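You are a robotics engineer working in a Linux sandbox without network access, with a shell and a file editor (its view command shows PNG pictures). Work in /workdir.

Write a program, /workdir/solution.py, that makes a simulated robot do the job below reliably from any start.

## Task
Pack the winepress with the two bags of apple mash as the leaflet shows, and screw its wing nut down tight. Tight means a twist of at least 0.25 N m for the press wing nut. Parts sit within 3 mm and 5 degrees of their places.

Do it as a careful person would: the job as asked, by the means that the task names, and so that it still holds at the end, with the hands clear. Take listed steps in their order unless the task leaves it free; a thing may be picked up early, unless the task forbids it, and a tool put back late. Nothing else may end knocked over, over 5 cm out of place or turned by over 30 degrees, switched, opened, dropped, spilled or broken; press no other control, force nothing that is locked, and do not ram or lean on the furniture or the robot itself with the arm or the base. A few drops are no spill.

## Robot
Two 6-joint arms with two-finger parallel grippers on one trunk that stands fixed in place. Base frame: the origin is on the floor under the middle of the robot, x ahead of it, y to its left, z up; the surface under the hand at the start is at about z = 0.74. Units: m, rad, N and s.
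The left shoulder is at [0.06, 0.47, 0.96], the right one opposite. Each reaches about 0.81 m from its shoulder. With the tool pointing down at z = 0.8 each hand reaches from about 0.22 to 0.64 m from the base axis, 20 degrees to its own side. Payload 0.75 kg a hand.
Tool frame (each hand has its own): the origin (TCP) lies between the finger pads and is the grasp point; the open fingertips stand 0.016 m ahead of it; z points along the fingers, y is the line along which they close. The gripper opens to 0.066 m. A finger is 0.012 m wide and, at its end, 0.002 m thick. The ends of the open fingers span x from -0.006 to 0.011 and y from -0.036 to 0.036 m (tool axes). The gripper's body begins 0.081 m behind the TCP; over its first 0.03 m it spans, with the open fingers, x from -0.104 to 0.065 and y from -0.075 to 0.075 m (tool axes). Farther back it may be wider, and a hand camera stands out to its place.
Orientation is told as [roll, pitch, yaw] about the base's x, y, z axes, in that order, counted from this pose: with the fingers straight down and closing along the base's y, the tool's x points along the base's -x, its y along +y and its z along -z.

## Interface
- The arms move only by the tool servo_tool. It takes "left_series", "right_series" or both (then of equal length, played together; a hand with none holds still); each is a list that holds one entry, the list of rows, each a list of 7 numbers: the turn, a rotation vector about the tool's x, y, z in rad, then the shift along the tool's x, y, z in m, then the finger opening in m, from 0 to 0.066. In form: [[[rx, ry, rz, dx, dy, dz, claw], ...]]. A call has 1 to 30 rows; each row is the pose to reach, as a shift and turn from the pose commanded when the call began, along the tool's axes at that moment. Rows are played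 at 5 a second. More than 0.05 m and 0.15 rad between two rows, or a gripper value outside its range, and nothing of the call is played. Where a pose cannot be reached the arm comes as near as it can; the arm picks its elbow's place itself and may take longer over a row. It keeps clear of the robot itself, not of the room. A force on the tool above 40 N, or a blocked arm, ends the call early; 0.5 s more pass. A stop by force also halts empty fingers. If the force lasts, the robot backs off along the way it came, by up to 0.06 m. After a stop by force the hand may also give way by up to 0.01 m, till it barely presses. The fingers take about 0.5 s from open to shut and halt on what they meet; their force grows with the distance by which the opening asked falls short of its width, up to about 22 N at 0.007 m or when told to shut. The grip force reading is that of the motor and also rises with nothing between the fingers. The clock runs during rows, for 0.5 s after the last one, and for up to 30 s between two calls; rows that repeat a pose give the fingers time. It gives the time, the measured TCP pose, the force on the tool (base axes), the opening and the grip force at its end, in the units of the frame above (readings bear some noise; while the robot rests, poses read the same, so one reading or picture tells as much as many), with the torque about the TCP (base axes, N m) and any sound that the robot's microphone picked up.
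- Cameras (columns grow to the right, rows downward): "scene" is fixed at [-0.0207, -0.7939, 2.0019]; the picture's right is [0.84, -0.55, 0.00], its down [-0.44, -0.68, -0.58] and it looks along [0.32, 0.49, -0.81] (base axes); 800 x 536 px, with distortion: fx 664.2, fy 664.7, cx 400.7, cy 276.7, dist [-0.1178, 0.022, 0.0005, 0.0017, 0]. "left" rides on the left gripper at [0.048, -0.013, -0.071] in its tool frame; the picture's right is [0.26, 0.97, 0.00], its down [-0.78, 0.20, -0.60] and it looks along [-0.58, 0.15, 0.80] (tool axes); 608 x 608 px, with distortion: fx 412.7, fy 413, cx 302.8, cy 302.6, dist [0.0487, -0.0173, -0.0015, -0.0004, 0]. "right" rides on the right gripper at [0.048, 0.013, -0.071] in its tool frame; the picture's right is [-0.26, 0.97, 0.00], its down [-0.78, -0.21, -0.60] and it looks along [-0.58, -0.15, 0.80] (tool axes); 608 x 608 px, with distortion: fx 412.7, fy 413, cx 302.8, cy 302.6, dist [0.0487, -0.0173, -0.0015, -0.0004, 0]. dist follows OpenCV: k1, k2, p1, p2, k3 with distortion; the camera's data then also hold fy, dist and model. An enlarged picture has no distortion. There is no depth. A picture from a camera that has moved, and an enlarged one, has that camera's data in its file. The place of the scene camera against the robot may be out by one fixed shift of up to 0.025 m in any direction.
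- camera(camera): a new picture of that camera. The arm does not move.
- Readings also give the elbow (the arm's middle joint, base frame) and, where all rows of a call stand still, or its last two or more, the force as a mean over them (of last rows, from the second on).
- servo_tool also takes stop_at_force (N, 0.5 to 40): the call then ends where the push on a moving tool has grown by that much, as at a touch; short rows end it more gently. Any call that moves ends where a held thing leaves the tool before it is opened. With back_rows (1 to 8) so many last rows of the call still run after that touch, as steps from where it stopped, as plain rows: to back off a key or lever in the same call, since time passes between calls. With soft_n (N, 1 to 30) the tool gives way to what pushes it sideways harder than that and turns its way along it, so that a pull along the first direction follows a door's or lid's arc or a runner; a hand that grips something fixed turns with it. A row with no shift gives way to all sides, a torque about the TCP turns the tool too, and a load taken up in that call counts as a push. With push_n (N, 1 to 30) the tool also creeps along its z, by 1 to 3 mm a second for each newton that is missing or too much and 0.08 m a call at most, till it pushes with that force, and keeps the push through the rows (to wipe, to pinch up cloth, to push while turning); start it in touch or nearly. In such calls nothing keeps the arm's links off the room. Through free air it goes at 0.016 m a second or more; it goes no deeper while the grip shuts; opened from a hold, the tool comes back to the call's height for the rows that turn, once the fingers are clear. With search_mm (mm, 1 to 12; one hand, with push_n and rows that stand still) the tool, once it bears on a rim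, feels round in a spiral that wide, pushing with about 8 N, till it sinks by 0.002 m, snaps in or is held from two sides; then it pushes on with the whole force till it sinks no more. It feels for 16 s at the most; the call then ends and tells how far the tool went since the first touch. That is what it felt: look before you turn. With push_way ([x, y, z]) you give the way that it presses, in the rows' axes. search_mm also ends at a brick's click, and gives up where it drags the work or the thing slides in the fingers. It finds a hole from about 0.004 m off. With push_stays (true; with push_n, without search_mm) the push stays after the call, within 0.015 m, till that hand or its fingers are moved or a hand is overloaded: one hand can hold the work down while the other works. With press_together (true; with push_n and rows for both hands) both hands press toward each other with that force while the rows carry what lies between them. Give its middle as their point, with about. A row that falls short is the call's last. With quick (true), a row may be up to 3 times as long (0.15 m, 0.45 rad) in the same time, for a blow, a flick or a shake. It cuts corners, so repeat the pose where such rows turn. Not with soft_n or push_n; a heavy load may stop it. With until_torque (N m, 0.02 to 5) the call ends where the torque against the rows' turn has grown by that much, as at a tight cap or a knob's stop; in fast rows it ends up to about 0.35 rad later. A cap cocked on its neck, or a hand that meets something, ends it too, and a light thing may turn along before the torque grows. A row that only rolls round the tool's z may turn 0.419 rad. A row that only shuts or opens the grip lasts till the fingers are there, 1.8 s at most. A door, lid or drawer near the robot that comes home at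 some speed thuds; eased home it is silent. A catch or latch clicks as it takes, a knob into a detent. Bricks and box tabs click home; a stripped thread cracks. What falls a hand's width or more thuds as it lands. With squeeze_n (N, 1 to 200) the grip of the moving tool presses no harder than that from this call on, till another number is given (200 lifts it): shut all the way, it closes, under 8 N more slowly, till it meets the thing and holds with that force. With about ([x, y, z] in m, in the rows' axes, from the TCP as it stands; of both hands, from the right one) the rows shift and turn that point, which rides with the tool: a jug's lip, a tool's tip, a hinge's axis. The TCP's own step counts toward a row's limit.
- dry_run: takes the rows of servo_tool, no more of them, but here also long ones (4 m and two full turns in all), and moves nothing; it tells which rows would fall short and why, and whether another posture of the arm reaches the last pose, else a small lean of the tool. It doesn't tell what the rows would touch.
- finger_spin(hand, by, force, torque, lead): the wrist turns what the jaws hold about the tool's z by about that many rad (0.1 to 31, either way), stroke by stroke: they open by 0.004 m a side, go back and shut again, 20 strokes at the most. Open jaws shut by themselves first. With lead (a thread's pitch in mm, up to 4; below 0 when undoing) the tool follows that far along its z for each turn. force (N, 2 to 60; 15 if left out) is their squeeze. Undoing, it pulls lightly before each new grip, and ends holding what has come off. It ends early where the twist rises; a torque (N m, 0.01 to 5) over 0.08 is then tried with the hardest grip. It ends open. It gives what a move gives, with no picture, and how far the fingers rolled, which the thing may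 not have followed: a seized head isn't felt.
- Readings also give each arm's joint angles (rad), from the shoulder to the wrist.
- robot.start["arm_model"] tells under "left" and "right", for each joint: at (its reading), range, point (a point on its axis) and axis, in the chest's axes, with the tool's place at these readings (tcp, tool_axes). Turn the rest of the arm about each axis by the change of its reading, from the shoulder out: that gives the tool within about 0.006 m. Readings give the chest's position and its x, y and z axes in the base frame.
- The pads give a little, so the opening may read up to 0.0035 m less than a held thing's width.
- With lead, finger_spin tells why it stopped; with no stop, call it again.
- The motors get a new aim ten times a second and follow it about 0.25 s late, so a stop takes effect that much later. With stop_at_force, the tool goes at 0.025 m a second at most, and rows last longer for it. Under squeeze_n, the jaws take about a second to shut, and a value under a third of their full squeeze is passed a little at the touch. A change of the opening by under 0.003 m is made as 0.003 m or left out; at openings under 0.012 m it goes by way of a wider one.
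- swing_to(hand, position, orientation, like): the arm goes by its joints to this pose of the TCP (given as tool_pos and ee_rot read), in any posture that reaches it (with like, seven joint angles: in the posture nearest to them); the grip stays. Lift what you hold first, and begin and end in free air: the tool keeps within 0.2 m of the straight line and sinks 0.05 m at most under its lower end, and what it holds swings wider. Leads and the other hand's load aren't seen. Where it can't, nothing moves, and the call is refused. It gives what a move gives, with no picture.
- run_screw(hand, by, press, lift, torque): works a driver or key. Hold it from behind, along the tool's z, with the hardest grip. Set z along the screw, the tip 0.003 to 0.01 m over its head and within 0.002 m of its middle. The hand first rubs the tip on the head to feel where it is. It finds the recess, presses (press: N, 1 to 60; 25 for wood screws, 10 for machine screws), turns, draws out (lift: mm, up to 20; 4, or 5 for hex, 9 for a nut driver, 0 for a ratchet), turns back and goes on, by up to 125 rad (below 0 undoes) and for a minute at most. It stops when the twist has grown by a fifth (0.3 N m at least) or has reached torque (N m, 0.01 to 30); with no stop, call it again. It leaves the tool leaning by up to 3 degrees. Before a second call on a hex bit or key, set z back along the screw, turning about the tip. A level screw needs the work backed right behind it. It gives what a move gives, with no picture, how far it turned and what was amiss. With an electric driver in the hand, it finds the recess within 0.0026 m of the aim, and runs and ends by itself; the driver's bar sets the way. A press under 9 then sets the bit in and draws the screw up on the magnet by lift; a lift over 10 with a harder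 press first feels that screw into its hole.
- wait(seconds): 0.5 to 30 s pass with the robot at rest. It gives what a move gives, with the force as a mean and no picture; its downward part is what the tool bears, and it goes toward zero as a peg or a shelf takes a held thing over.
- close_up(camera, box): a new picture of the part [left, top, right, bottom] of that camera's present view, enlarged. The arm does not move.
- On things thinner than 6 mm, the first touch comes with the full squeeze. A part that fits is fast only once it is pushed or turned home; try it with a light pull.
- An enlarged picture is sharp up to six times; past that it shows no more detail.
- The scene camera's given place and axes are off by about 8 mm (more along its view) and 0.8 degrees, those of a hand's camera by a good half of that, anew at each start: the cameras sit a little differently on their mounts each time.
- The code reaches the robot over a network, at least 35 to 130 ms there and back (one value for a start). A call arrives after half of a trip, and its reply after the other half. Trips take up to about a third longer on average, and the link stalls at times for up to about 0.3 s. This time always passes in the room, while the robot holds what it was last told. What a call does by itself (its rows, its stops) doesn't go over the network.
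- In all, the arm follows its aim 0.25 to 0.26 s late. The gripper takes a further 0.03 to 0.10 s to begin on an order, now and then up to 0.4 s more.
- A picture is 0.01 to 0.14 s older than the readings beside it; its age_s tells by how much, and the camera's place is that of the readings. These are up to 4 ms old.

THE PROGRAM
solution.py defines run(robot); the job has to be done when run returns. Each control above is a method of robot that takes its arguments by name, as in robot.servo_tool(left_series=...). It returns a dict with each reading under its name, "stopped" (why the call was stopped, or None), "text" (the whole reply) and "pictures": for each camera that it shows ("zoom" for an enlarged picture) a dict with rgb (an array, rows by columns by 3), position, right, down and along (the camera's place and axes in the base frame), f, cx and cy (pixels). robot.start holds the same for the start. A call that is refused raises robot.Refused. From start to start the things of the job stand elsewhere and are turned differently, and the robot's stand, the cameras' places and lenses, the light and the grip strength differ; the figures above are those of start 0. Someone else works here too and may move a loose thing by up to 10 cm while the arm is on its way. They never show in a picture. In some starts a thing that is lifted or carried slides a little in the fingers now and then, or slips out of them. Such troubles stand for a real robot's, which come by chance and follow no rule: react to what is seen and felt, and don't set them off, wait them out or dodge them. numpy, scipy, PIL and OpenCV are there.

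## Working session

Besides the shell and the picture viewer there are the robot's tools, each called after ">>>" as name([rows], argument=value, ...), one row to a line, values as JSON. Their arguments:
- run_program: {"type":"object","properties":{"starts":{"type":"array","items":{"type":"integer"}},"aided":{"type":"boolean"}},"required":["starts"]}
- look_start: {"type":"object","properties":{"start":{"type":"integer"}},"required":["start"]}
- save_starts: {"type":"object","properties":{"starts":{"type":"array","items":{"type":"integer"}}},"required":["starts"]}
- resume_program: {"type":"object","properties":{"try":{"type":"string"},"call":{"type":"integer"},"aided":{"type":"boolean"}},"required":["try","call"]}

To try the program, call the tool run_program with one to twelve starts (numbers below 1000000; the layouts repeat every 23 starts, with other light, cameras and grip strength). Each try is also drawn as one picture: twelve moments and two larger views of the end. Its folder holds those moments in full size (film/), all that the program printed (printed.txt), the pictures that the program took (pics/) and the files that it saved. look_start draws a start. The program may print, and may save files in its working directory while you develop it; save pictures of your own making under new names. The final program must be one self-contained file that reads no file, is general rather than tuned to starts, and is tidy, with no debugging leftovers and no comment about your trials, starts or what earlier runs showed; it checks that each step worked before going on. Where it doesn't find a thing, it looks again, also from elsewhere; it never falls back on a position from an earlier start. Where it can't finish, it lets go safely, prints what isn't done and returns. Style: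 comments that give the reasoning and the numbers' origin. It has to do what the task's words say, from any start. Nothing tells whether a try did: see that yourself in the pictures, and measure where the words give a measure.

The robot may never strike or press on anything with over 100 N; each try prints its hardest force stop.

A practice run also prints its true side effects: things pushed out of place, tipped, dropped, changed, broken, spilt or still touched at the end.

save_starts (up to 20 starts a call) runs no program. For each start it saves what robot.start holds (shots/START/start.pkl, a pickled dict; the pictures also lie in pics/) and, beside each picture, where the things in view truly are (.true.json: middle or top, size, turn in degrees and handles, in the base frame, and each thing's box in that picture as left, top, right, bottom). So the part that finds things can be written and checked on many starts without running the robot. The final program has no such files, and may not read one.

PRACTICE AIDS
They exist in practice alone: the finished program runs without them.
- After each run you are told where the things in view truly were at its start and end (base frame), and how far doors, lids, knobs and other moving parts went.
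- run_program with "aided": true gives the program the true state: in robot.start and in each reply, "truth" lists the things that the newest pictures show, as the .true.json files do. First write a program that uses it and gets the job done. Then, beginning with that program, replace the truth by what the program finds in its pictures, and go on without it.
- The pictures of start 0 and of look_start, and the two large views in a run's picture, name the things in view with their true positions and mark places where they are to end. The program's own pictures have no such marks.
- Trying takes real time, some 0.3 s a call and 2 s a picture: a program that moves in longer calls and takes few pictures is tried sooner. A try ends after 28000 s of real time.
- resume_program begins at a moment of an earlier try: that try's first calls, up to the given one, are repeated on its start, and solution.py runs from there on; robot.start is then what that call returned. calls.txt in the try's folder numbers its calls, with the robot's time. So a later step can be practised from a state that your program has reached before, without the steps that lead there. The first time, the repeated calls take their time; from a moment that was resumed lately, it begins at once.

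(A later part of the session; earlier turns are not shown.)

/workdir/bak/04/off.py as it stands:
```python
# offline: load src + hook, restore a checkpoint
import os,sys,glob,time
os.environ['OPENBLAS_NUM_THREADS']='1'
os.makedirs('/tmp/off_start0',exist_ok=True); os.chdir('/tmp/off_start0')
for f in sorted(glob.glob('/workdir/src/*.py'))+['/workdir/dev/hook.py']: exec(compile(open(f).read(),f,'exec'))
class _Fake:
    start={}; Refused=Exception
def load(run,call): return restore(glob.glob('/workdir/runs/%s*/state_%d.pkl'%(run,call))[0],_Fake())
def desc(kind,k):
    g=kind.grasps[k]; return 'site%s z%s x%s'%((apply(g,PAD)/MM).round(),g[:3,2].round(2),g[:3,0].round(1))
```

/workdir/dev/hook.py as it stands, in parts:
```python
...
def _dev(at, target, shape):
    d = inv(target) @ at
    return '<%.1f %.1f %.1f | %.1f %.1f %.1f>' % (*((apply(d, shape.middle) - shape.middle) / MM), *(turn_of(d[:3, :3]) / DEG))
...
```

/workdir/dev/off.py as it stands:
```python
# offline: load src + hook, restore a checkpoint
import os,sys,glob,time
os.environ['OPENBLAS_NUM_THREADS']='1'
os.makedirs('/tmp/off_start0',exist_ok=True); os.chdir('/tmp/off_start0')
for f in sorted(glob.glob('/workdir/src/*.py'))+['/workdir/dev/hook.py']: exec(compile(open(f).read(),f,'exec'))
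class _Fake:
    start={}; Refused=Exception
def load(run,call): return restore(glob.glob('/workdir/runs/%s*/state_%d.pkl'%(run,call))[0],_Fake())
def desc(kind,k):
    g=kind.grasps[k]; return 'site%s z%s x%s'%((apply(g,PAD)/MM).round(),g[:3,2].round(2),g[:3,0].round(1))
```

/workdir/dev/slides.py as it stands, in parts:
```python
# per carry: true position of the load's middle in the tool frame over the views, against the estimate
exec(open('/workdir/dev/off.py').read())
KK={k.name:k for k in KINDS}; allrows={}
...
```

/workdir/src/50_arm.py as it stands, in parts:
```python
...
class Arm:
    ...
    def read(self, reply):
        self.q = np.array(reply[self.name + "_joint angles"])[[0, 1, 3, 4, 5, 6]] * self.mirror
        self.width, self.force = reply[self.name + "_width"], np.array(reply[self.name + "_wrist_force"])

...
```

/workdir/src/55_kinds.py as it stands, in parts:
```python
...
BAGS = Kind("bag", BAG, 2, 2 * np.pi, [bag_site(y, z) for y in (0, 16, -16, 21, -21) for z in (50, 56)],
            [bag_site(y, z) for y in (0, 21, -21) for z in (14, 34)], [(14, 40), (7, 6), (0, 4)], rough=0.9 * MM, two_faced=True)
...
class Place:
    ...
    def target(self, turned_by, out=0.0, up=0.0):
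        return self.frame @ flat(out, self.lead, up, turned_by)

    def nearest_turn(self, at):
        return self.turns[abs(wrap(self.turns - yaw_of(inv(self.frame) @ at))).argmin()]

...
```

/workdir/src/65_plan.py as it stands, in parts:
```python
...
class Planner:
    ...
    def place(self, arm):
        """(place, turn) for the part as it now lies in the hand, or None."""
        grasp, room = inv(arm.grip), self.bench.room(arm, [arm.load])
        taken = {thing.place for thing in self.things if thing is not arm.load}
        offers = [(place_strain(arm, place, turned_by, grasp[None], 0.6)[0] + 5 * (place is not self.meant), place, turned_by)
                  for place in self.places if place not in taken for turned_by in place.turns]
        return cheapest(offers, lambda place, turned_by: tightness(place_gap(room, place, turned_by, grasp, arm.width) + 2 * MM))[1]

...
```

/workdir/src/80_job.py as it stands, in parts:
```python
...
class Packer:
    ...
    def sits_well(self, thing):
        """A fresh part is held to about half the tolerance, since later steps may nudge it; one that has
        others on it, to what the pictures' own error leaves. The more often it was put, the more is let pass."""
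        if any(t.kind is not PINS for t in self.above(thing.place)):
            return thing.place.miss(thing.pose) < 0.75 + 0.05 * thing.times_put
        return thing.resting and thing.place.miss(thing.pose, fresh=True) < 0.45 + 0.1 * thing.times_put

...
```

```bash
cd /workdir && sed -n 124,262p runs/024_start106/log.txt | grep -v "  locate.*basket\|  load.*w 8\.[56]" | cut -c1-190
```

```text
[377 522] PUT f169 basket half True 1544 0.83 <-0.7 0.4 0.3 | 0.0 0.1 0.1> TRUE <-1.5 1.0 0.0 | 0.0> real 393
[377 522] checkpoint 377
[387 547] EXAMINE [ 0.46 -0.06  0.87] 3
[387 547] PUT f173 basket half True 897 0.85 <-1.1 0.5 0.1 | -0.1 -0.0 0.1> TRUE <-1.5 1.0 0.0 | 0.0> real 408
[387 547] PUT f175 basket half True 1239 0.87 <0.7 0.9 0.3 | 0.0 -0.1 0.0> TRUE <0.5 1.0 0.0 | 0.0> real 408
[387 547] CHECKED
[387 547] checkpoint 387
[388 547] PICK pin right [ 0.34 -0.21  0.77] site [ 0.  0. 13.] lean 10 
[390 554]   locate f176 pin 46 0.80 err (-1.2 0.8 0.1 | -0.0 t0.2)
[392 556]   locate f177 pin 105 0.82 err (-0.9 0.8 0.5 | 0.1 t0.2)
[394 558]   locate f178 pin 193 0.83 err (-0.6 0.6 1.5 | 0.2 t0.2)
[397 562]   load f184 True 0.63 slid <0.4 -0.1 -0.3 | -0.9 -0.8 -0.2> err (-0.9 1.1 1.6 | 0.0 t0.8) f167 414 0.93 fix [0.8 0.8 0.6] 0.53 w 6.8 F [ 0.2 -0.1 -2.5]
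[401 582]   watch True [-197.  144.   22.]
[403 582]   load f186 True 0.94 slid <0.8 -0.3 -1.1 | -0.3 -1.0 -1.0> err (-0.9 0.6 -0.1 | -0.6 t1.0) f185 601 0.87 fix [0.6 0.7 0.5] 0.40 w 6.8 F [-3.  -2.3 -0.5]
[406 584]   load f188 True 0.92 slid <1.0 -0.4 -1.2 | -0.4 -0.9 -0.9> err (-1.1 0.9 -0.1 | -1.0 t0.3) f187 585 0.88 fix [-0.   0.1 -0.2] 0.18 w 6.8 F [-3.4 -3.  -1.2]
[406 584]  guided <-0.0 -1.3 -1.1 | -0.1 0.3 -0.0> true <-1.2 -0.4 -1.0 | 1.0>tilt1
[413 590]   load f190 True 0.89 slid <0.9 -0.4 -1.2 | -0.6 -1.2 -1.0> err (-1.0 0.3 0.1 | -0.3 t0.1) f189 580 0.87 fix [0.2 0.5 0.3] 0.29 w 6.8 F [-3.1 -3.1 -0.2]
[413 590]  guided <0.4 0.3 0.1 | 0.1 -0.0 -0.3> true <-0.6 0.6 0.0 | 0.0>tilt1
[423 601]   load f192 True 0.87 slid <0.6 -0.2 -1.1 | -0.3 -1.0 -0.4> err (-0.2 0.4 0.2 | -0.0 t0.4) f191 511 0.83 fix [ 0.2  0.2 -0.6] 0.21 w 6.8 F [ 1.  -0.5  1.7]
[423 601]  pressed <-0.3 0.3 3.2 | 0.3 0.3 1.0> true <-0.5 0.7 3.0 | 1.0>tilt1
[430 606]   load f194 True 0.86 slid <0.5 -0.1 -0.9 | -0.2 -1.1 -0.1> err (-0.5 0.6 0.8 | 0.2 t0.5) f193 515 0.84 fix [ 0.1  0.1 -0.4] 0.20 w 6.8 F [-3.1 -2.5 -1.7]
[434 609]   load f196 True 0.86 slid <0.5 -0.0 -0.8 | -0.2 -0.7 -0.1> err (-0.8 -0.4 0.3 | -0.1 t0.6) f195 508 0.84 fix [0.4 0.  0. ] 0.22 w 6.8 F [-2.4 -2.   0. ]
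[434 609]  centred <-0.2 -0.1 5.3 | 0.5 0.4 -0.1> true <-1.0 -0.5 5.0 | 0.0>tilt1
[441 615] PUT f200 pin True 166 0.92 <0.3 -0.0 0.0 | 0.0 -0.0 1.4> TRUE <-0.0 0.5 0.0 | 2.0> real 471
[441 615] checkpoint 441
[442 615] PICK pin right [ 0.33 -0.26  0.77] site [ 0.  0. 13.] lean 44 
[446 625]   locate f201 pin 46 0.83 err (0.3 1.0 0.6 | 0.4 t0.7)
[448 627]   locate f202 pin 102 0.85 err (-0.0 0.8 -0.1 | 0.5 t0.7)
[452 631]   locate f203 pin 186 0.90 err (-0.8 0.8 -1.4 | 0.2 t0.7)
[455 635]   load f204 True 0.91 slid <0.2 0.1 0.1 | -0.4 0.1 0.4> err (-1.6 0.8 -1.3 | 1.1 t1.1) f198 474 0.86 fix [ 0.   0.3 -0.1] 0.18 w 6.8 F [ 1.5  1.2 -1.8]
[461 662]   watch True [ 81. 137.  70.]
[463 662]   load f206 True 0.98 slid <-0.6 0.2 1.0 | 0.2 0.1 0.1> err (0.4 -0.0 0.3 | -0.2 t1.0) f205 352 0.90 fix [-1.   0.3 -2. ] 0.36 w 6.8 F [0.8 0.7 0.3]
[467 665]   load f208 True 0.98 slid <-1.1 0.1 2.3 | 0.7 0.4 0.3> err (-0.4 0.3 -0.1 | 0.3 t0.2) f207 367 0.90 fix [-0.2  0.4 -0.2] 0.11 w 6.8 F [-1.8 -4.   0. ]
[467 665]  guided <0.4 0.6 2.9 | 0.2 0.0 0.3> true <-0.1 0.9 3.0 | -0.0>tilt1
[474 671]   load f210 True 0.91 slid <-1.1 0.2 2.5 | 1.2 0.1 0.6> err (-0.3 -0.5 0.2 | 1.2 t0.4) f209 375 0.88 fix [-0.   0.2 -0.4] 0.09 w 6.8 F [ 1.9  4.2 -0.9]
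[474 671]  guided <0.3 0.3 0.2 | 0.4 -0.2 0.2> true <-0.0 -0.2 0.0 | -1.0>tilt1
[482 680]   load f212 True 0.86 slid <-0.6 0.3 2.0 | 1.2 -0.7 0.7> err (-0.6 -0.0 0.0 | 0.7 t1.0) f211 385 0.83 fix [-0.2  0.4 -0.7] 0.08 w 6.8 F [-1.5 -2.3  2.3]
[482 680]  pressed <1.7 0.9 0.0 | 0.3 -1.0 -0.3> true <1.0 0.9 0.0 | -1.0>tilt1
[489 686]   load f214 True 0.93 slid <-0.8 0.2 2.2 | 1.2 0.0 0.9> err (-0.0 -0.4 -0.3 | 1.1 t0.5) f213 382 0.87 fix [ 0.2  0.2 -0.6] 0.07 w 6.8 F [ 2.3  4.5 -0.1]
[489 686]  centred <0.0 -0.1 3.7 | 0.3 -0.4 0.1> true <-0.0 -0.5 4.0 | -1.0>tilt1
[496 692] PUT f218 pin True 234 0.90 <0.2 -0.6 0.1 | -0.0 0.0 -1.1> TRUE <-0.0 -0.5 0.0 | -1.0> real 537
[496 692] checkpoint 496
[508 720] EXAMINE [ 0.46 -0.06  0.87] 3
[508 720] PUT f222 basket half True 930 0.85 <-0.8 -1.4 0.0 | -0.0 -0.0 -0.5> TRUE <-1.5 -1.0 0.0 | 0.0> real 552
[508 720] PUT f224 basket half True 1172 0.84 <0.5 0.5 0.0 | 0.0 -0.0 -0.6> TRUE <0.5 -0.0 0.0 | 0.0> real 553
[508 720] PUT f226 pin True 131 0.92 <-1.2 -1.0 0.0 | 0.0 0.0 0.3> TRUE <-1.0 -0.5 0.0 | 0.0> real 553
[508 720] PUT f228 pin True 113 0.91 <0.2 -0.8 0.0 | -0.0 0.0 -1.2> TRUE <-0.0 -0.5 0.0 | -1.0> real 554
[508 720] CHECKED
[508 720] checkpoint 508
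[509 720] PICK board left [0.42 0.33 0.75] site [ 28. -12.  24.] lean 28 
[512 732]   locate f229 board 154 0.97 err (-1.2 -2.0 2.1 | 0.4 t0.6)
[516 736]   locate f230 board 339 0.96 err (-1.2 -2.0 2.7 | 0.4 t0.7)
[522 742]   locate f231 board 545 0.97 err (-1.2 -2.3 3.2 | 0.3 t0.8)
[525 746]   load f232 True 0.98 slid <-0.2 -0.1 0.2 | 0.5 -0.1 0.1> err (-0.6 -2.1 2.9 | 0.3 t0.8) f216 382 0.90 fix [-0.7  0.8 -0.1] 0.22 w 17.0 F [ 2.  -0.7 -1.9]
[529 762]   watch True [ -99. -126.   94.]
[531 762]   load f234 True 0.93 slid <-0.1 -0.2 0.4 | 0.3 0.0 0.2> err (0.6 0.2 0.4 | 0.0 t0.2) f233 339 0.77 fix [-0.7 -0.1  0. ] 0.30 w 17.0 F [-2.4  3.9  0.1]
[535 764]   load f236 True 0.94 slid <-0.2 -0.2 0.5 | 0.1 -0.1 0.1> err (0.3 -0.2 1.1 | 0.3 t0.3) f235 344 0.84 fix [-0.2  0.7  0.1] 0.41 w 17.0 F [ 0.6 -1.7 -0.5]
[535 764]  guided <-0.9 0.4 0.1 | 0.2 0.2 0.3> true <-1.2 0.6 -1.0 | 0.0>
[542 770]   load f238 True 0.91 slid <-0.2 -0.1 0.5 | 0.0 -0.1 0.2> err (0.4 0.6 0.9 | 0.7 t0.5) f237 415 0.87 fix [-0.8  0.8 -0.7] 0.30 w 17.0 F [ 0.8 -0.1  0.6]
[549 776]   load f240 True 0.93 slid <-0.2 -0.1 0.6 | -0.1 0.1 0.2> err (0.5 -0.0 1.0 | -0.1 t0.3) f239 439 0.90 fix [-0.2  1.  -0.7] 0.33 w 17.0 F [0.7 0.  0.3]
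[549 776]  guided <0.4 -0.5 -2.0 | -0.2 0.2 -0.1> true <-0.1 -0.5 -3.0 | 0.0>
[556 782]   load f242 True 0.89 slid <-0.1 -0.2 0.5 | 0.1 -0.1 0.2> err (0.1 0.6 0.0 | -0.1 t0.9) f241 412 0.83 fix [-0.6  0.6 -0.7] 0.14 w 17.0 F [ 0.4 -0.7 -2. ]
[563 788]   load f244 True 0.91 slid <-0.2 -0.1 0.7 | 0.2 -0.1 0.2> err (-0.5 0.2 0.2 | 0.1 t0.5) f243 465 0.87 fix [-0.3  0.1 -0. ] 0.23 w 17.0 F [ 3.2 -3.6 -0.5]
[570 794]   load f246 True 0.93 slid <-0.1 -0.1 0.6 | 0.2 -0.2 0.2> err (0.0 0.0 0.8 | -0.2 t0.2) f245 466 0.89 fix [-0.3  0.7 -0.5] 0.21 w 17.0 F [ 2.6 -1.6 -1.1]
[570 794]  guided <0.4 1.5 1.8 | 0.2 0.1 -0.2> true <0.4 1.5 1.0 | 0.0>tilt1
[574 796]   load f248 True 0.91 slid <-0.1 -0.2 0.5 | -0.3 -0.1 0.3> err (0.2 -0.4 0.3 | 0.4 t0.2) f247 416 0.86 fix [-1.   0.5 -0.8] 0.13 w 17.0 F [-0.4  1.9  7.9]
[574 796]  pressed <-0.0 0.1 0.3 | -0.1 -0.1 0.4> true <-0.2 0.5 0.0 | 0.0>
[581 802]   load f250 True 0.88 slid <-0.0 -0.5 -0.2 | 0.2 -0.1 0.3> err (-1.2 -0.1 0.6 | -0.3 t0.4) f249 475 0.86 fix [ 0.1  0.2 -0.4] 0.68 w 17.0 F [-1.6  0.  -1.6]
[588 808]   load f252 True 0.92 slid <-0.2 -0.2 0.9 | -0.5 -0.2 0.3> err (0.1 -0.2 1.0 | 0.4 t0.2) f251 443 0.90 fix [-0.7  0.2  0.2] 0.38 w 17.0 F [ 1.4 -2.6 -2.2]
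[594 813]   load f254 True 0.90 slid <-0.1 -0.3 0.5 | -0.4 -0.1 0.3> err (0.1 -0.0 0.4 | -0.1 t0.3) f253 429 0.86 fix [-0.3  0.8 -0.4] 0.14 w 17.0 F [-2.5  2.9  2.6]
[601 818]   load f256 True 0.89 slid <-0.2 -0.2 0.5 | -0.4 0.0 0.3> err (0.2 -0.4 0.5 | 0.1 t0.5) f255 427 0.81 fix [-0.7  0.5 -0.5] 0.16 w 17.0 F [-1.7  2.9  0.9]
[601 818]  centred <1.7 -0.4 0.5 | -0.3 -0.4 0.1> true <1.5 -0.0 0.0 | 0.0>
[608 825] PUT f260 board True 625 0.96 <1.8 -0.3 0.2 | -0.0 -0.1 -0.1> TRUE <1.5 -0.0 0.0 | 0.0> real 644
[608 825] checkpoint 608
[609 825] PICK board right [ 0.43 -0.06  0.89] site [28. 12. 24.] lean 28 
[612 839]   locate f262 board 161 0.93 err (0.2 -0.2 0.3 | -0.2 t0.2)
[616 843]   locate f264 board 353 0.95 err (0.4 -0.2 0.4 | -0.1 t0.3)
[622 850]   locate f266 board 567 0.95 err (0.4 -0.2 0.2 | -0.2 t0.6)
[624 856]   watch True [-46. 123. 110.]
[626 856]   load f268 True 0.88 slid <0.1 0.1 0.1 | 0.1 -0.0 -0.1> err (0.3 0.5 0.3 | -0.2 t0.4) f267 457 0.84 fix [ 0.2  0.3 -0.5] 0.14 w 17.0 F [-0.7 -1.1  2.9]
[633 862]   load f270 True 0.89 slid <0.1 0.0 0.4 | 0.1 0.1 -0.2> err (0.4 0.0 0.3 | -0.3 t0.8) f269 516 0.90 fix [0.2 0.2 0.4] 0.37 w 17.0 F [-0.1 -1.3 -2.1]
[640 868]   load f272 True 0.89 slid <0.2 0.1 0.2 | 0.0 -0.1 -0.2> err (-0.2 0.4 0.0 | -0.0 t1.0) f271 445 0.83 fix [0.5 0.2 0.4] 0.14 w 17.0 F [ 2.5  2.4 -1.2]
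[647 873]   load f274 True 0.90 slid <0.1 0.1 0.2 | 0.2 -0.0 -0.1> err (-0.1 0.8 1.1 | 0.1 t0.7) f273 456 0.88 fix [ 0.2 -0.  -0. ] 0.14 w 17.0 F [-2.4 -2.5  0. ]
[650 875]   load f276 True 0.90 slid <0.1 0.1 0.2 | 0.1 -0.1 -0.2> err (0.5 0.2 0.9 | 0.1 t0.8) f275 447 0.88 fix [ 0.1  0.  -0.1] 0.22 w 17.0 F [-3.2 -1.8  0.1]
[650 875]  centred <0.0 0.2 1.9 | -0.7 -0.4 0.1> true <-0.5 -0.0 1.0 | 0.0>
[657 881] PUT f280 board True 720 0.94 <-0.1 0.2 0.2 | -0.0 -0.1 0.1> TRUE <-0.5 -0.0 0.0 | 0.0> real 679
[657 881] SET STRAIGHT
[657 881] checkpoint 657
[668 912] EXAMINE [ 0.46 -0.06  0.87] 3
[668 912] PUT f284 board True 489 0.87 <-0.0 0.1 0.1 | -0.0 -0.0 0.1> TRUE <-0.5 -0.0 0.0 | 0.0> real 692
[668 912] PUT f286 basket half True 962 0.83 <-0.8 -1.1 -0.0 | 0.0 -0.0 -0.4> TRUE <-1.5 -1.0 0.0 | 0.0> real 694
[668 912] PUT f288 basket half True 856 0.86 <1.3 0.1 0.0 | -0.0 -0.0 -0.2> TRUE <1.5 -0.0 0.0 | 0.0> real 694
[668 912] PUT f290 pin True 120 0.88 <-1.5 -0.5 -0.0 | 0.0 -0.0 0.6> TRUE <-2.0 -0.5 0.0 | 1.0> real 696
[668 912] PUT f292 pin True 188 0.91 <-0.7 -0.8 0.0 | 0.0 -0.0 -0.4> TRUE <-1.0 -0.5 0.0 | -1.0> real 697
[668 912] CHECKED
[668 912] checkpoint 668
[669 912] PICK board right [ 0.43 -0.06  0.89] site [28. 12. 24.] lean 28 
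[672 928]   locate f294 board 157 0.96 err (0.4 -0.1 0.2 | 0.1 t0.2)
[676 932]   locate f296 board 338 0.96 err (0.5 -0.1 0.1 | 0.1 t0.3)
[682 939]   locate f298 board 554 0.95 err (0.5 -0.1 -0.1 | -0.0 t0.4)
[685 943]   load f299 True 0.93 slid <0.1 0.0 0.1 | -0.4 0.5 -0.5> err (0.3 -0.3 -0.4 | -0.1 t0.7) f297 287 0.85 fix [0.1 0.4 0.1] 0.09 w 17.0 F [ 0.8  0.6 -1.9]
[689 947]   load f300 True 0.95 slid <0.1 -0.0 0.0 | -0.2 0.5 -0.4> err (0.8 -0.3 -0.3 | -0.3 t0.8)  w 17.0 F [ 0.3  1.5 -1.9]
[693 958]   load f301 True 0.95 slid <0.1 -0.0 -0.0 | -0.1 0.3 -0.5> err (0.6 -0.9 0.6 | 0.3 t0.4)  w 17.0 F [0.1 0.2 0.7]
[698 965]   locate f302 board 167 0.97 err (0.9 -0.6 0.1 | 0.1 t0.2)
[698 965] SET DOWN True
[698 965] TOOK OFF board
[698 965] checkpoint 698
[699 965] PICK pin right [ 0.46 -0.14  0.88] site [ 0.  0. 13.] lean 10 
[703 971]   locate f304 pin 46 0.85 err (-0.5 0.1 -0.0 | -0.6 t0.1)
[709 977]   locate f306 pin 105 0.90 err (-0.5 0.1 0.0 | -0.7 t0.2)
[715 984]   locate f308 pin 194 0.88 err (-0.6 -0.1 0.1 | -0.4 t0.5)
[718 988]   load f309 True 0.88 slid <0.9 -0.2 0.4 | -0.5 -1.6 -0.3> err (-1.3 0.8 0.2 | -0.6 t2.2) f307 417 0.87 fix [ 0.4  0.2 -0.2] 0.28 w 6.8 F [ 0.8 -0.3 -1.8]
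[721 991]   load f310 True 0.90 slid <0.9 -0.2 0.4 | -0.7 -1.6 -0.2> err (-1.1 0.5 0.4 | -0.2 t2.2)  w 6.8 F [ 0.9  0.3 -0.7]
[725 1007]   load f316 True 0.65 slid <0.9 -0.0 0.5 | -0.4 -1.3 0.1> err (-0.9 0.2 0.6 | 0.4 t1.8)  w 6.8 F [-1.  -0.6  0.8]
[731 1015] LOSE pin [ 0.46 -0.21  0.76]
[731 1015] TROUBLE f317 the pin is not where it was
[731 1015]   locate f317 pin 57 0.28 err (-6.3 -11.3 18.5 | 1.8 t2.2)
[745 1041] EXAMINE [ 0.46 -0.21  0.74] 3
[745 1041] MADE OUT f351 pin [ 0.47 -0.21  0.74] up [ 0.02 -1.    0.05] err [-1. -0. -1.] tilt 90
[745 1041] survey done; missing [] cpu 97
[745 1041] checkpoint 745
[746 1041] PICK pin left [0.46 0.01 0.88] site [ 0.  0. 13.] lean 28 
[749 1053]   locate f353 pin 41 0.98 err (-0.3 0.4 0.0 | -0.6 t0.1)
[755 1059]   locate f355 pin 92 0.95 err (-0.3 0.4 0.2 | -0.3 t0.1)
[761 1066]   locate f357 pin 156 0.98 err (-0.4 0.4 0.3 | -0.1 t0.1)
[764 1070]   load f363 True 0.72 slid <-0.1 0.0 -0.1 | -0.2 -0.2 0.5> err (-0.3 0.0 -0.6 | -0.3 t0.2) f356 586 0.86 fix [-0.6  0.7 -0.8] 0.32 w 6.8 F [ 1.8 -1.5 -2. ]
[767 1074]   load f364 True 0.81 slid <-0.0 0.2 0.1 | -0.2 -0.1 0.1> err (0.1 0.7 0.0 | 0.1 t0.5)  w 6.8 F [ 0.7 -0.4 -1.9]
[773 1098]   load f365 True 0.98 slid <-0.2 0.5 -0.1 | 0.1 1.2 -0.8> err (0.2 -2.1 1.6 | -0.7 t1.0)  w 6.8 F [-2.3  1.4  1.3]
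[778 1105] LOSE pin [0.46 0.07 0.76]
[778 1105] TROUBLE f366 the pin is not where it was
[778 1105]   locate f366 pin 45 0.22 err (2.7 8.2 18.1 | -14.9 t0.5)
[793 1136] EXAMINE [0.48 0.07 0.74] 3
[793 1136] MADE OUT f398 pin [0.47 0.07 0.74] up [-0.01 -1.    0.06] err [ 2.  1. -0.] tilt 90
[793 1136] survey done; missing [] cpu 104
[793 1136] checkpoint 793
[794 1136] PICK basket half right [ 0.49 -0.06  0.84] site [ 61. -12.  86.] lean 36 
```

```bash
cd /workdir && cat > /tmp/a.py <<'E'
exec(open('/workdir/dev/off.py').read())
import re
for run in ('024_start106','024_start104'):
    calls=sorted(int(re.findall(r'state_(\d+)',f)[0]) for f in glob.glob('/workdir/runs/%s/state_*.pkl'%run))
    for c in calls:
        P=load(run,c); b=P.bench
        if run.endswith('106') and c>700: break
        print(c,' '.join('%s%s%s'%(t.kind.name[:3],'' if P.sits_well(t) else '!',_dev(t.pose,t.place.target(t.place.nearest_turn(t.pose)),t.shape).replace('0.0 ','0 ')) for t in b.things if t.place and (t.kind is BAGS or not P.sits_well(t))))
E
python3 /tmp/a.py | cut -c1-220; grep -n "PUT.*bag" runs/024_start106/log.txt | cut -c1-150
```

```text
57 
116 bag<-1.6 -0.4 0 | 0 -0 -0.2>
180 bag<-0.9 0.2 0 | 0 -0 0.4> bag<-1.0 -0.2 0 | 0 -0 -0.6>
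190 bag<-1.4 -0.1 0 | 0 -0 -0.7> bag<-1.0 -0.2 0 | 0 -0 -0.6>
260 bag<-1.4 -0.1 0 | 0 -0 -0.7> bag<-1.0 -0.2 0 | 0 -0 -0.6>
377 bag<-1.4 -0.1 0 | 0 -0 -0.7> bag<-1.0 -0.2 0 | 0 -0 -0.6>
387 bag<-1.4 -0.1 0 | 0 -0 -0.7> bag<-1.0 -0.2 0 | 0 -0 -0.6>
441 bag<-1.4 -0.1 0 | 0 -0 -0.7> bag<-1.0 -0.2 0 | 0 -0 -0.6>
496 bag<-1.5 -1.1 0 | 0 -0 -0.8> bag<-1.0 -0.2 0 | 0 -0 -0.6>
508 bag<-1.5 -1.1 0 | 0 -0 -0.8> bag<-1.0 -0.2 0 | 0 -0 -0.6>
608 boa!<1.8 -0.3 0.2 | -0 -0.1 -0.1> bag<-1.5 -1.1 0 | 0 -0 -0.8> bag<-1.0 -0.2 0 | 0 -0 -0.6>
657 bag!<-2.5 0.4 0 | 0 -0 -0.8> bag<-1.0 -0.2 0 | 0 -0 -0.6>
668 bag!<-2.5 0.4 0 | 0 -0 -0.8> bag<-1.0 -0.2 0 | 0 -0 -0.6>
698 bag!<-2.5 0.4 0 | 0 -0 -0.8> bag<-1.0 -0.2 0 | 0 -0 -0.6>
62 
146 bag<-1.2 -0.2 0 | -0 -0 0.2>
170 bag<-1.2 -0.2 0 | -0 -0 0.2>
271 bag<0.2 -0.6 -0 | 0 -0 0.1> bag<-1.2 -0.2 0 | -0 -0 0.2>
281 bag<-0.1 -1.0 0 | 0 0 0.2> bag<-0.7 0.3 0 | 0 -0 0.9>
352 bag<-0.1 -1.0 0 | 0 0 0.2> bag<-0.7 0.3 0 | 0 -0 0.9>
382 bag<-0.1 -1.0 0 | 0 0 0.2> bag<-0.7 0.3 0 | 0 -0 0.9>
445 bag<-0.1 0.3 0 | 0 0 1.3> bag<-0.7 0.3 0 | 0 -0 0.9>
459 bag<-0.1 0.3 0 | 0 0 1.3> bag<-0.7 0.3 0 | 0 -0 0.9>
509 bag<-0.7 -1.6 0 | 0 0 0.8> bag<-0.7 0.3 0 | 0 -0 0.9> bas!<-2.2 2.4 0.1 | 0 -0 3.0>
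518 bag<-0.6 -0.5 0 | -0 -0 0.4> bag<-0.7 0.3 0 | 0 -0 0.9>
575 bag<0.4 -0.9 0 | -0 -0 0.7> bag<-0.7 0.3 0 | 0 -0 0.9> bas!<-0.3 4.2 0 | -0.1 -0 -0.1> pin!<-0.4 1.7 0 | 0 0 -2.6>
589 bag<0.4 -0.9 0 | -0 -0 0.7> bag<-1.2 -0.4 0 | -0 -0 -0.4> pin!<-0.7 1.5 0 | -0 0 -2.7>
619 bag<-0.6 -0.5 0 | 0 -0 0.6> bag<-1.2 -0.4 0 | -0 -0 -0.4>
632 bag<-0.6 -0.5 0 | 0 -0 0.6> bag<-2.1 0.1 0 | -0 -0 1.3>
722 bag<-0.6 -0.5 0 | 0 -0 0.6> bag<-2.1 0.1 0 | -0 -0 1.3>
751 bag<-0.6 -0.5 0 | 0 -0 0.6> bag<-2.1 0.1 0 | -0 -0 1.3>
831 bag<-0.6 -0.5 0 | 0 -0 0.6> bag<-2.1 0.1 0 | -0 -0 1.3>
841 bag<-0.6 -0.5 0 | 0 -0 0.6> bag<-2.1 0.1 0 | -0 -0 1.3>
883 bag<-0.6 -0.5 0 | 0 -0 0.6> bag<-2.1 0.1 0 | -0 -0 1.3>
956 bag<-0.6 -0.5 0 | 0 -0 0.6> bag<-2.1 0.1 0 | -0 -0 1.3>
966 bag<-0.6 -0.5 0 | 0 -0 0.6> bag<-2.1 0.1 0 | -0 -0 1.3>
1031 bag<-0.6 -0.5 0 | 0 -0 0.6> bag<-2.1 0.1 0 | -0 -0 1.3>
1080 bag<-0.6 -0.5 0 | 0 -0 0.6> bag<-2.1 0.1 0 | -0 -0 1.3>
1090 bag<-0.6 -0.5 0 | 0 -0 0.6> bag<-2.1 0.1 0 | -0 -0 1.3>
1137 bag<-0.6 -0.5 0 | 0 -0 0.6> bag<-2.1 0.1 0 | -0 -0 1.3>
1357 bag<-0.6 -0.5 0 | 0 -0 0.6> bag<-2.1 0.1 0 | -0 -0 1.3>
1370 bag<-0.6 -0.5 0 | 0 -0 0.6> bag<-2.1 0.1 0 | -0 -0 1.3> blo!<3.7 0.2 -0.1 | -0 -0 -4.3>
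1397 bag<-0.6 -0.5 0 | 0 -0 0.6> bag<-2.1 0.1 0 | -0 -0 1.3> blo!<3.8 0.2 -0.1 | -0 0 -4.0>
1429 bag<-0.6 -0.5 0 | 0 -0 0.6> bag<-2.1 0.1 0 | -0 -0 1.3>
1457 bag<-0.6 -0.5 0 | 0 -0 0.6> bag<-2.1 0.1 0 | -0 -0 1.3> blo!<4.6 -0.9 -0.1 | -0 -0 -3.5>
1467 bag<-0.6 -0.5 0 | 0 -0 0.6> bag<-2.1 0.1 0 | -0 -0 1.3> blo!<5.4 0 -0 | -0 -0 -6.3>
1544 bag<-0.6 -0.5 0 | 0 -0 0.6> bag<-2.1 0.1 0 | -0 -0 1.3> blo!<4.0 0.1 -0 | 0 -0 -4.5>
1565 bag<-0.6 -0.5 0 | 0 -0 0.6> bag<-2.1 0.1 0 | -0 -0 1.3> blo!<-11.7 1.4 -0.4 | 0 -0.3 -3.6>
1708 bag<-0.6 -0.5 0 | 0 -0 0.6> bag<-2.1 0.1 0 | -0 -0 1.3> blo!<-10 0.7 -0.4 | 0 -0.3 -4.3>
1761 bag<-0.6 -0.5 0 | 0 -0 0.6> bag<-2.1 0.1 0 | -0 -0 1.3>
1771 bag<-0.6 -0.5 0 | 0 -0 0.6> bag<-2.1 0.1 0 | -0 -0 1.3>
1825 bag<-0.6 -0.5 0 | 0 -0 0.6> bag<-2.1 0.1 0 | -0 -0 1.3>
2037 bag<-0.6 -0.5 0 | 0 -0 0.6> bag<-2.1 0.1 0 | -0 -0 1.3>
2047 bag<-0.6 -0.5 0 | 0 -0 0.6> bag<-2.1 0.1 0 | -0 -0 1.3>
2048 bag<-0.6 -0.5 0 | 0 -0 0.6> bag<-2.1 0.1 0 | -0 -0 1.3>
53:[116 209] PUT f85 bag True 251 0.94 <-1.6 -0.4 0.0 | 0.0 -0.0 -0.2> TRUE <-2.0 0.0 0.0 | 0.0> real 156
73:[180 284] PUT f107 bag True 294 0.97 <-1.0 -0.2 0.0 | 0.0 -0.0 -0.6> TRUE <-1.0 -0.0 0.0 | 0.0> real 204
76:[190 314] PUT f111 bag True 130 0.92 <-1.4 -0.1 0.0 | 0.0 -0.0 -0.7> TRUE <-2.0 0.0 0.0 | 0.0> real 216
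289:[895 1305] PUT f432 bag True 265 0.87 <0.7 0.1 0.0 | 0.0 -0.0 -0.0> TRUE <-0.0 0.0 0.0 | 0.0> real 901
293:[905 1329] PUT f436 bag True 143 0.97 <0.1 -0.0 0.0 | 0.0 -0.0 -0.8> TRUE <-0.0 0.0 0.0 | 0.0> real 911
294:[905 1329] PUT f438 bag True 121 0.99 <-1.2 0.0 0.0 | 0.0 -0.0 0.9> TRUE <-2.0 -0.0 0.0 | 0.0> real 912
```

```bash
cd /workdir && grep -n -E "TROUBLE|SOUND|STOPPED|LOSE|PICK|TOOK|NUT|STRAIGHT|FINAL" runs/024_start104/log.txt | cut -c1-170
```

```text
36:[63 170] PICK bag right [0.37 0.08 0.77] site [30. 21. 50.] lean 27 
59:[147 260] PICK bag left [0.48 0.07 0.77] site [31.  0. 50.] lean 10 
68:[171 300] PICK bag right [0.39 0.03 0.77] site [ 30. -21.  56.] lean 28 
98:[282 443] PICK basket half right [ 0.59 -0.18  0.79] site [61. 12. 86.] lean 28 
118:[353 531] PICK basket half left [0.67 0.11 0.79] site [ 61. -12.  86.] lean 44 
127:[383 596] PICK basket half right [0.39 0.07 0.79] site [ 53. -33.  86.] lean 28 
151:[460 762] PICK pin right [ 0.35 -0.26  0.77] site [ 0.  0. 13.] lean 10 
175:[519 858] PICK pin right [ 0.36 -0.31  0.77] site [ 0.  0. 13.] lean 36 
200:[590 982] PICK pin right [ 0.49 -0.02  0.88] site [ 0.  0. 13.] lean 36 
209:[619 1028] SET STRAIGHT
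219:[633 1065] PICK board left [0.38 0.29 0.75] site [ 28. -22.  24.] lean 44 
243:[723 1178] PICK board left [0.63 0.22 0.75] site [28.  0. 24.] lean 28 
252:[752 1234] PICK board right [0.39 0.05 0.76] site [ 28. -12.  24.] lean 28 
283:[842 1386] PICK block right [ 0.46 -0.3   0.75] site [-14.   0.  14.] lean 20 
299:[884 1454] PICK block right [ 0.54 -0.52  0.75] site [-14.   0.  14.] lean 28 
329:[967 1589] PICK block right [ 0.5  -0.44  0.75] site [-14.   0.  14.] lean 20 
348:[1032 1671] PICK block right [ 0.57 -0.33  0.75] site [-14.   0.  14.] lean 28 
376:[1091 1760] PICK wing nut right [ 0.35 -0.09  0.76] site [ 0.  0. 22.] lean 20 
391:[1145 1854] NUT f504 right lean 24 381 0.90 z 216.7 yaw 31 [(0.957, 31.0, 0)]
535:[1357 2212] NUT f516 right lean 24 417 0.85 z 205.4 yaw 49 [(0.946, 49.0, 0)]
547:[1375 2256] NUT f544 right lean 24 348 0.87 z 205.5 yaw 49 [(0.946, 49.0, 0)]
549:[1380 2266] STOPPED servo_tool stopped in row 6 (right hand): the force on the tool changed by as much as was asked; the commanded pose now lies on the row's line, as
550:[1380 2266] TROUBLE f544 the right arm was stopped: stopped in row 6 (right hand): the force on the tool changed by as much as was asked; the commanded pose now lies 
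561:[1403 2312] NUT f571 right lean 24 348 0.88 z 205.3 yaw 50 [(0.946, 49.0, 0)]
568:[1413 2340] STOPPED servo_tool stopped in row 8 (right hand): the force on the tool changed by as much as was asked; the commanded pose now lies on the row's line, as
569:[1413 2340] TROUBLE f571 the right arm was stopped: stopped in row 8 (right hand): the force on the tool changed by as much as was asked; the commanded pose now lies 
581:[1434 2377] NUT f600 right lean 24 438 0.86 z 205.7 yaw 55 [(0.946, 55.0, 0)]
596:[1457 2410] NUT f612 right lean 24 384 0.89 z 205.8 yaw 33 [(0.946, 32.0, 0)]
608:[1472 2446] NUT f640 right lean 24 336 0.87 z 205.9 yaw 33 [(0.946, 32.0, 0)]
647:[1544 2585] NUT f652 right lean 24 426 0.89 z 210.8 yaw 141 [(0.951, -39.0, 0)]
649:[1545 2585] PICK block right [ 0.46 -0.09  0.93] site [-38.   0.  14.] lean 44 
653:[1557 2604] TROUBLE f658 the fingers closed to 0 mm on the block
656:[1570 2621] NUT f671 right lean 24 419 0.89 z 211.0 yaw 141 [(0.951, -39.0, 0)]
713:[1680 2836] NUT f683 right lean 24 352 0.91 z 217.2 yaw 43 [(0.957, 43.0, 0)]
714:[1680 2836] PICK wing nut right [ 0.49 -0.09  0.97] site [ 0.  0. 22.] lean 28 
723:[1708 2875] TOOK OFF wing nut
725:[1709 2875] PICK block right [ 0.46 -0.1   0.93] site [-14.   0.  14.] lean 20 
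753:[1772 2952] PICK wing nut right [ 0.57 -0.21  0.76] site [ 0.  0. 22.] lean 28 
768:[1831 3039] NUT f760 right lean 24 445 0.89 z 216.7 yaw -14 [(0.957, -15.0, 0)]
906:[2037 3389] NUT f772 right lean 24 410 0.86 z 205.8 yaw 41 [(0.946, 41.0, 0)]
919:[2052 3426] FINAL boa<-0.5 -1 -0 | -1> bag<0 0 0 | 0> boa<-0.5 -1 -0 | 0> bas<-0.5 0 0 | 1> bag<-1 -0 0 | 0> win<0 -0 -11 | -4> blo<3.2 -1 0 | -2> blo<-1 2 -0 | -3> b
```

```bash
cd /workdir && sed -n '363,375p;522,548p' runs/024_start104/log.txt | cut -c1-170; sed -n '895,920p' runs/024_start104/log.txt | cut -c1-400; for s in 102 105; do grep -B14 -A13 "NUT f" runs/024_start$s/log.txt | tail -28 | cut -c1-400; done
```

```text
[1080 1729] PUT f458 block True 329 0.95 <0.1 0.2 0.0 | -0.0 -0.0 -0.0> TRUE <0.8 -0.0 -0.0 | -0.0> real 1110
[1080 1729] checkpoint 1080
[1090 1760] EXAMINE [ 0.49 -0.09  0.87] 3
[1090 1760] PUT f462 board True 198 0.89 <-0.1 -0.3 0.1 | 0.0 -0.0 -0.5> TRUE <-0.5 -0.0 -0.0 | 0.0> real 1121
[1090 1760] PUT f464 basket half True 491 0.80 <0.3 0.1 0.0 | -0.0 -0.0 0.5> TRUE <-0.5 0.0 0.0 | 1.0> real 1122
[1090 1760] PUT f466 block True 311 0.85 <-0.0 0.4 0.0 | -0.0 0.0 0.2> TRUE <0.2 0.0 0.0 | 0.0> real 1124
[1090 1760] PUT f468 block True 151 0.94 <-0.4 0.6 0.0 | -0.0 0.0 -0.0> TRUE <0.0 1.0 -0.0 | 0.0> real 1125
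[1090 1760] PUT f470 block True 275 0.93 <0.4 0.3 -0.0 | -0.0 -0.0 0.0> TRUE <0.8 -0.0 -0.0 | -0.0> real 1126
[1090 1760] PUT f472 basket half True 888 0.84 <0.2 -0.5 0.0 | 0.0 -0.0 0.5> TRUE <-0.5 -1.0 0.0 | 0.0> real 1127
[1090 1760] PUT f474 pin True 111 0.79 <0.7 0.4 -0.0 | -0.0 -0.0 -1.7> TRUE <1.0 0.5 0.0 | -2.0> real 1127
[1090 1760] PUT f476 pin True 71 0.72 <-0.7 -0.1 -0.0 | 0.0 -0.0 0.1> TRUE <-1.0 0.5 0.0 | -0.0> real 1128
[1090 1760] CHECKED
[1090 1760] checkpoint 1090
[1339 2189]   crank 6 F 0.0: angle 224 went 2.8 twist 0.26 [6.7 3.8 1.5]
[1340 2190]   crank 6 F 1.5: angle 220 went 3.5 twist 0.23 [6.4 4.3 1.1]
[1341 2191]   crank 6 F 1.5: angle 217 went 2.8 twist 0.27 [7.5 4.  2.5]
[1342 2192]   crank 6 F 3.0: angle 213 went 4.2 twist 0.33 [9.4 3.5 1.7]
[1343 2194]   crank 6 F 3.0: angle 208 went 5.0 twist 0.30 [9.3 3.7 0.8]
[1344 2195]   crank 6 F 3.0: angle 207 went 1.0 twist 0.28 [9.4 5.1 2.7]
[1345 2196]   crank 6 F 4.5: angle 206 went 1.2 twist 0.38 [10.7  2.   9.2]
[1346 2198]   crank 6 F 6.0: angle 203 went 2.5 twist 0.36 [10.4  1.5  1.6]
[1347 2199]   crank 6 F 7.5: angle 202 went 1.7 twist 0.41 [12.   1.9  3.1]
[1348 2200]   crank 6 F 9.0: angle 198 went 3.7 twist 0.43 [13.   1.6  3.8]
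[1349 2202]   crank 6 F 9.0: angle 197 went 1.0 twist 0.41 [11.  -0.8  9.7]
[1350 2203]   crank 6 F 10.5: angle 197 went 0.0 twist 0.43 [11.  -2.1  7.8]
[1351 2204]   crank 6 F 12.0: angle 195 went 1.7 twist 0.53 [13.7 -2.4  8.7]
[1357 2212] NUT f516 right lean 24 417 0.85 z 205.4 yaw 49 [(0.946, 49.0, 0)]
[1357 2212] checkpoint 1357
[1370 2243] EXAMINE [ 0.49 -0.09  0.87] 3
[1370 2243] PUT f520 board True 221 0.95 <-0.1 -0.4 0.1 | -0.0 -0.0 -0.6> TRUE <-0.5 -0.0 -0.0 | 0.0> real 1316
[1370 2243] PUT f522 basket half True 363 0.84 <0.1 0.1 0.0 | -0.0 -0.0 0.5> TRUE <-0.5 0.0 0.0 | 1.0> real 1316
[1370 2243] PUT f524 block True 198 0.93 <3.7 0.2 -0.1 | -0.0 -0.0 -4.3> TRUE <4.2 0.0 -0.0 | -4.0> real 1317
[1370 2243] PUT f526 block True 141 0.96 <-1.5 1.2 0.0 | -0.0 0.0 -2.3> TRUE <-1.0 1.0 -0.0 | -2.0> real 1318
[1370 2243] PUT f528 basket half True 1234 0.83 <0.1 -0.5 0.0 | 0.0 0.0 0.5> TRUE <-0.5 -1.0 0.0 | 0.0> real 1319
[1370 2243] PUT f530 pin True 134 0.82 <0.7 0.4 -0.0 | 0.0 -0.0 -1.9> TRUE <1.0 0.5 0.0 | -2.0> real 1320
[1370 2243] PUT f532 pin True 55 0.84 <-0.9 -0.2 -0.0 | 0.0 -0.0 0.2> TRUE <-1.0 0.5 0.0 | -0.0> real 1321
[1370 2243] CHECKED
[1370 2243] checkpoint 1370
[1375 2256] NUT f544 right lean 24 348 0.87 z 205.5 yaw 49 [(0.946, 49.0, 0)]
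[1379 2263]   crank 6 F 0.0: angle 176 went 0.5 twist 0.04 [ 1.9  3.2 -0.2]
[2021 3368]   crank 6 F 3.0: angle 202 went 0.8 twist 0.12 [ 3.3 -0.1  9.7]
[2022 3369]   crank 6 F 4.5: angle 201 went 1.2 twist 0.25 [ 6.6 -0.4 11.2]
[2023 3370]   crank 6 F 6.0: angle 199 went 1.5 twist 0.19 [ 4.  -2.2 10.9]
[2024 3372]   crank 6 F 7.5: angle 193 went 6.2 twist 0.31 [11.1  2.6  0.8]
[2025 3373]   crank 6 F 6.0: angle 192 went 1.0 twist 0.32 [10.6  1.1  1.4]
[2026 3374]   crank 6 F 7.5: angle 191 went 0.5 twist 0.37 [ 9.7 -2.   6.6]
[2027 3376]   crank 6 F 9.0: angle 190 went 1.2 twist 0.41 [10.3 -3.  10.9]
[2028 3377]   crank 6 F 10.5: angle 189 went 0.8 twist 0.45 [10.2 -4.7 11.5]
[2029 3378]   crank 6 F 12.0: angle 189 went 0.5 twist 0.48 [ 8.8 -7.3  8.9]
[2030 3379]   crank 6 F 13.5: angle 187 went 1.5 twist 0.48 [ 8.7 -7.3  8.7]
[2031 3381]   crank 6 F 15.0: angle 187 went 0.8 twist 0.55 [  8.  -10.6   8.8]
[2037 3389] NUT f772 right lean 24 410 0.86 z 205.8 yaw 41 [(0.946, 41.0, 0)]
[2037 3389] checkpoint 2037
[2047 3412] EXAMINE [ 0.49 -0.09  0.87] 3
[2047 3412] PUT f776 board True 195 0.93 <0.1 -0.6 0.0 | -0.0 -0.0 -1.0> TRUE <-0.5 -1.0 -0.0 | -1.0> real 1770
[2047 3412] PUT f778 basket half True 252 0.73 <-0.1 0.3 0.0 | 0.0 -0.0 0.9> TRUE <-0.5 0.0 0.0 | 1.0> real 1771
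[2047 3412] PUT f780 block True 226 0.85 <2.3 -0.4 0.0 | -0.0 0.0 -1.6> TRUE <3.2 -1.0 0.0 | -2.0> real 1772
[2047 3412] PUT f782 block True 122 0.89 <-0.7 1.0 -0.0 | -0.0 -0.0 -1.5> TRUE <-0.2 -0.0 0.0 | -2.0> real 1773
[2047 3412] PUT f784 basket half True 1026 0.82 <0.3 -0.4 -0.0 | 0.0 0.0 0.5> TRUE <-0.5 -1.0 0.0 | 0.0> real 1774
[2047 3412] PUT f786 pin True 74 0.80 <0.9 0.6 0.0 | 0.0 -0.0 -1.3> TRUE <1.0 0.5 0.0 | -2.0> real 1775
[2047 3412] PUT f788 pin True 124 0.81 <-1.1 -0.1 -0.0 | 0.0 -0.0 0.0> TRUE <-1.0 0.5 0.0 | -0.0> real 1776
[2047 3412] CHECKED
[2047 3412] checkpoint 2047
[2048 3412] checkpoint 2048
[2052 3426] FINAL boa<-0.5 -1 -0 | -1> bag<0 0 0 | 0> boa<-0.5 -1 -0 | 0> bas<-0.5 0 0 | 1> bag<-1 -0 0 | 0> win<0 -0 -11 | -4> blo<3.2 -1 0 | -2> blo<-1 2 -0 | -3> blo<-0.2 -0 0 | -2> blo<1 0 -0 | -2> bas<-0.5 -1 0 | 0> pin<1 0.5 0 | -2> pin<-1 0.5 0 | -0>
[2052 3426] done real 1781 cpu 260
[1662 2405]   crank 6 F 0.0: angle 211 went 3.5 twist 0.18 [5.4 3.5 2.6]
[1663 2406]   crank 6 F 0.0: angle 209 went 1.5 twist 0.17 [5.3 3.1 1.5]
[1664 2407]   crank 6 F 1.5: angle 205 went 4.2 twist 0.16 [5.4 3.  1. ]
[1665 2408]   crank 6 F 1.5: angle 201 went 4.2 twist 0.20 [6.6 2.7 1.7]
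[1666 2409]   crank 6 F 1.5: angle 199 went 1.2 twist 0.21 [7.  2.4 1. ]
[1667 2410]   crank 6 F 3.0: angle 198 went 1.7 twist 0.24 [8.3 2.8 0.6]
[1668 2411]   crank 6 F 4.5: angle 193 went 4.5 twist 0.23 [9.5 4.2 1.4]
[1669 2412]   crank 6 F 4.5: angle 192 went 1.5 twist 0.29 [9.5 1.3 0.8]
[1670 2414]   crank 6 F 6.0: angle 191 went 0.3 twist 0.27 [ 7.5 -0.8  8.9]
[1671 2415]   crank 6 F 7.5: angle 189 went 2.8 twist 0.33 [ 7.1 -3.8  5.8]
[1672 2416]   crank 6 F 9.0: angle 187 went 1.5 twist 0.38 [11.3 -0.7  1. ]
[1673 2417]   crank 6 F 10.5: angle 185 went 2.5 twist 0.44 [12.5 -1.8  0.8]
[1674 2419]   crank 6 F 12.0: angle 184 went 0.8 twist 0.44 [10.2 -4.6 -0.3]
[1675 2420]   crank 6 F 13.5: angle 181 went 2.5 twist 0.53 [15.1 -3.1  1.6]
[1681 2428] NUT f744 right lean 16 411 0.91 z 206.0 yaw 41 [(0.946, -139.0, 0)]
[1681 2428] checkpoint 1681
[1689 2444] EXAMINE [ 0.45 -0.08  0.87] 3
[1689 2444] PUT f748 board True 168 0.86 <0.1 -0.4 0.0 | 0.0 -0.0 -0.4> TRUE <0.5 -0.0 0.0 | 0.0> real 1465
[1689 2444] PUT f750 board True 129 0.80 <0.2 -0.1 0.0 | -0.0 -0.0 -0.1> TRUE <-0.5 0.0 0.0 | 0.0> real 1466
[1689 2444] PUT f752 block True 171 0.89 <2.2 0.0 -0.0 | -0.0 -0.0 -1.4> TRUE <2.2 -0.0 -0.0 | -2.0> real 1467
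[1689 2444] PUT f754 block True 146 0.98 <-0.5 0.3 -0.0 | -0.0 -0.0 -1.0> TRUE <-0.2 0.0 0.0 | -1.0> real 1468
[1689 2444] PUT f756 block True 135 0.99 <-0.5 -0.6 0.0 | 0.0 -0.0 -0.6> TRUE <-0.0 -1.0 0.0 | -1.0> real 1469
[1689 2444] PUT f758 basket half True 500 0.78 <1.2 -0.7 -0.0 | -0.0 -0.0 0.2> TRUE <0.5 0.0 0.0 | 0.0> real 1471
[1689 2444] PUT f760 basket half True 790 0.83 <0.2 0.2 0.0 | -0.0 -0.0 0.5> TRUE <-0.5 -0.0 0.0 | 0.0> real 1472
[1689 2444] PUT f762 pin True 144 0.85 <1.2 -0.4 -0.0 | -0.0 0.0 -1.7> TRUE <1.0 -0.5 -0.0 | -2.0> real 1473
[1689 2444] PUT f764 pin True 54 0.76 <-0.1 -0.5 -0.0 | -0.0 0.0 -1.4> TRUE <0.0 -0.5 -0.0 | -1.0> real 1474
[1689 2444] CHECKED
[1689 2444] checkpoint 1689
[1879 2667]   crank 6 F 0.0: angle 223 went 2.5 twist 0.22 [5.8 3.6 2.3]
[1880 2668]   crank 6 F 1.5: angle 219 went 3.7 twist 0.17 [4.6 2.5 1.3]
[1881 2669]   crank 6 F 1.5: angle 214 went 5.0 twist 0.15 [ 4.2  1.4 -0.1]
[1882 2671]   crank 6 F 1.5: angle 210 went 4.8 twist 0.19 [6.3 3.8 2.7]
[1883 2672]   crank 6 F 1.5: angle 205 went 4.5 twist 0.22 [7.3 3.2 1.9]
[1884 2673]   crank 6 F 1.5: angle 203 went 1.7 twist 0.19 [7.1 4.1 1.8]
[1885 2674]   crank 6 F 3.0: angle 203 went 0.5 twist 0.22 [7.7 3.3 1.5]
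[1886 2675]   crank 6 F 4.5: angle 198 went 4.5 twist 0.32 [11.7  4.2  0.3]
[1887 2676]   crank 6 F 4.5: angle 198 went 0.5 twist 0.28 [9.6 2.7 1.7]
[1888 2678]   crank 6 F 6.0: angle 198 went 0.3 twist 0.31 [ 8.4 -0.7  7.5]
[1889 2679]   crank 6 F 7.5: angle 195 went 2.2 twist 0.31 [ 7.7 -1.9  7.5]
[1890 2680]   crank 6 F 9.0: angle 196 went -0.5 twist 0.42 [11.7 -0.4  1.5]
[1891 2681]   crank 6 F 10.5: angle 195 went 0.5 twist 0.46 [10.6 -3.8  8.1]
[1892 2682]   crank 6 F 12.0: angle 194 went 1.7 twist 0.55 [12.8 -4.6  8.1]
[1898 2690] NUT f893 right lean 24 355 0.86 z 205.7 yaw 50 [(0.946, 50.0, 0)]
[1898 2690] checkpoint 1898
[1908 2713] EXAMINE [ 0.51 -0.09  0.87] 3
[1908 2713] PUT f897 board True 180 0.94 <0.6 -0.6 0.0 | -0.0 -0.0 -0.4> TRUE <0.5 -1.0 -0.0 | 0.0> real 1640
[1908 2713] PUT f899 block True 193 0.87 <0.2 -0.1 0.0 | 0.0 0.0 -0.7> TRUE <-0.2 -0.0 -0.0 | -1.0> real 1641
[1908 2713] PUT f901 block True 136 0.95 <-0.9 -0.2 -0.0 | -0.0 -0.0 -0.6> TRUE <-0.2 -1.0 0.0 | 0.0> real 1641
[1908 2713] PUT f903 basket half True 353 0.73 <-0.3 -0.1 0.0 | 0.0 -0.0 -0.2> TRUE <-0.5 0.0 0.0 | 0.0> real 1642
[1908 2713] PUT f905 basket half True 998 0.81 <0.3 -0.3 0.0 | -0.0 0.0 -0.1> TRUE <-0.5 -0.0 0.0 | 0.0> real 1643
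[1908 2713] PUT f907 pin True 125 0.74 <0.8 -0.4 -0.0 | -0.0 0.0 -0.1> TRUE <-0.0 -0.5 0.0 | 0.0> real 1644
[1908 2713] PUT f909 pin True 73 0.66 <0.8 0.7 -0.0 | 0.0 0.0 -0.4> TRUE <-0.0 0.5 0.0 | 0.0> real 1645
[1908 2713] CHECKED
[1908 2713] checkpoint 1908
[1909 2713] checkpoint 1909
[1913 2728] FINAL boa<-0.5 -1 -0 | 0> boa<0.5 -1 -0 | 0> blo<1 -1 -0 | 0> blo<-1 0 -0 | 0> bag<-1 0 -0 | 1> blo<-0.2 -0 -0 | -1> blo<-0.2 -1 0 | 0> bag<-1 1 -0 | 0> bas<-0.5 0 0 | 0> bas<-0.5 -0 0 | 0> pin<-0 -0.5 0 | 0> pin<-0 0.5 0 | 0> win<0 -0 8 | 15>
```

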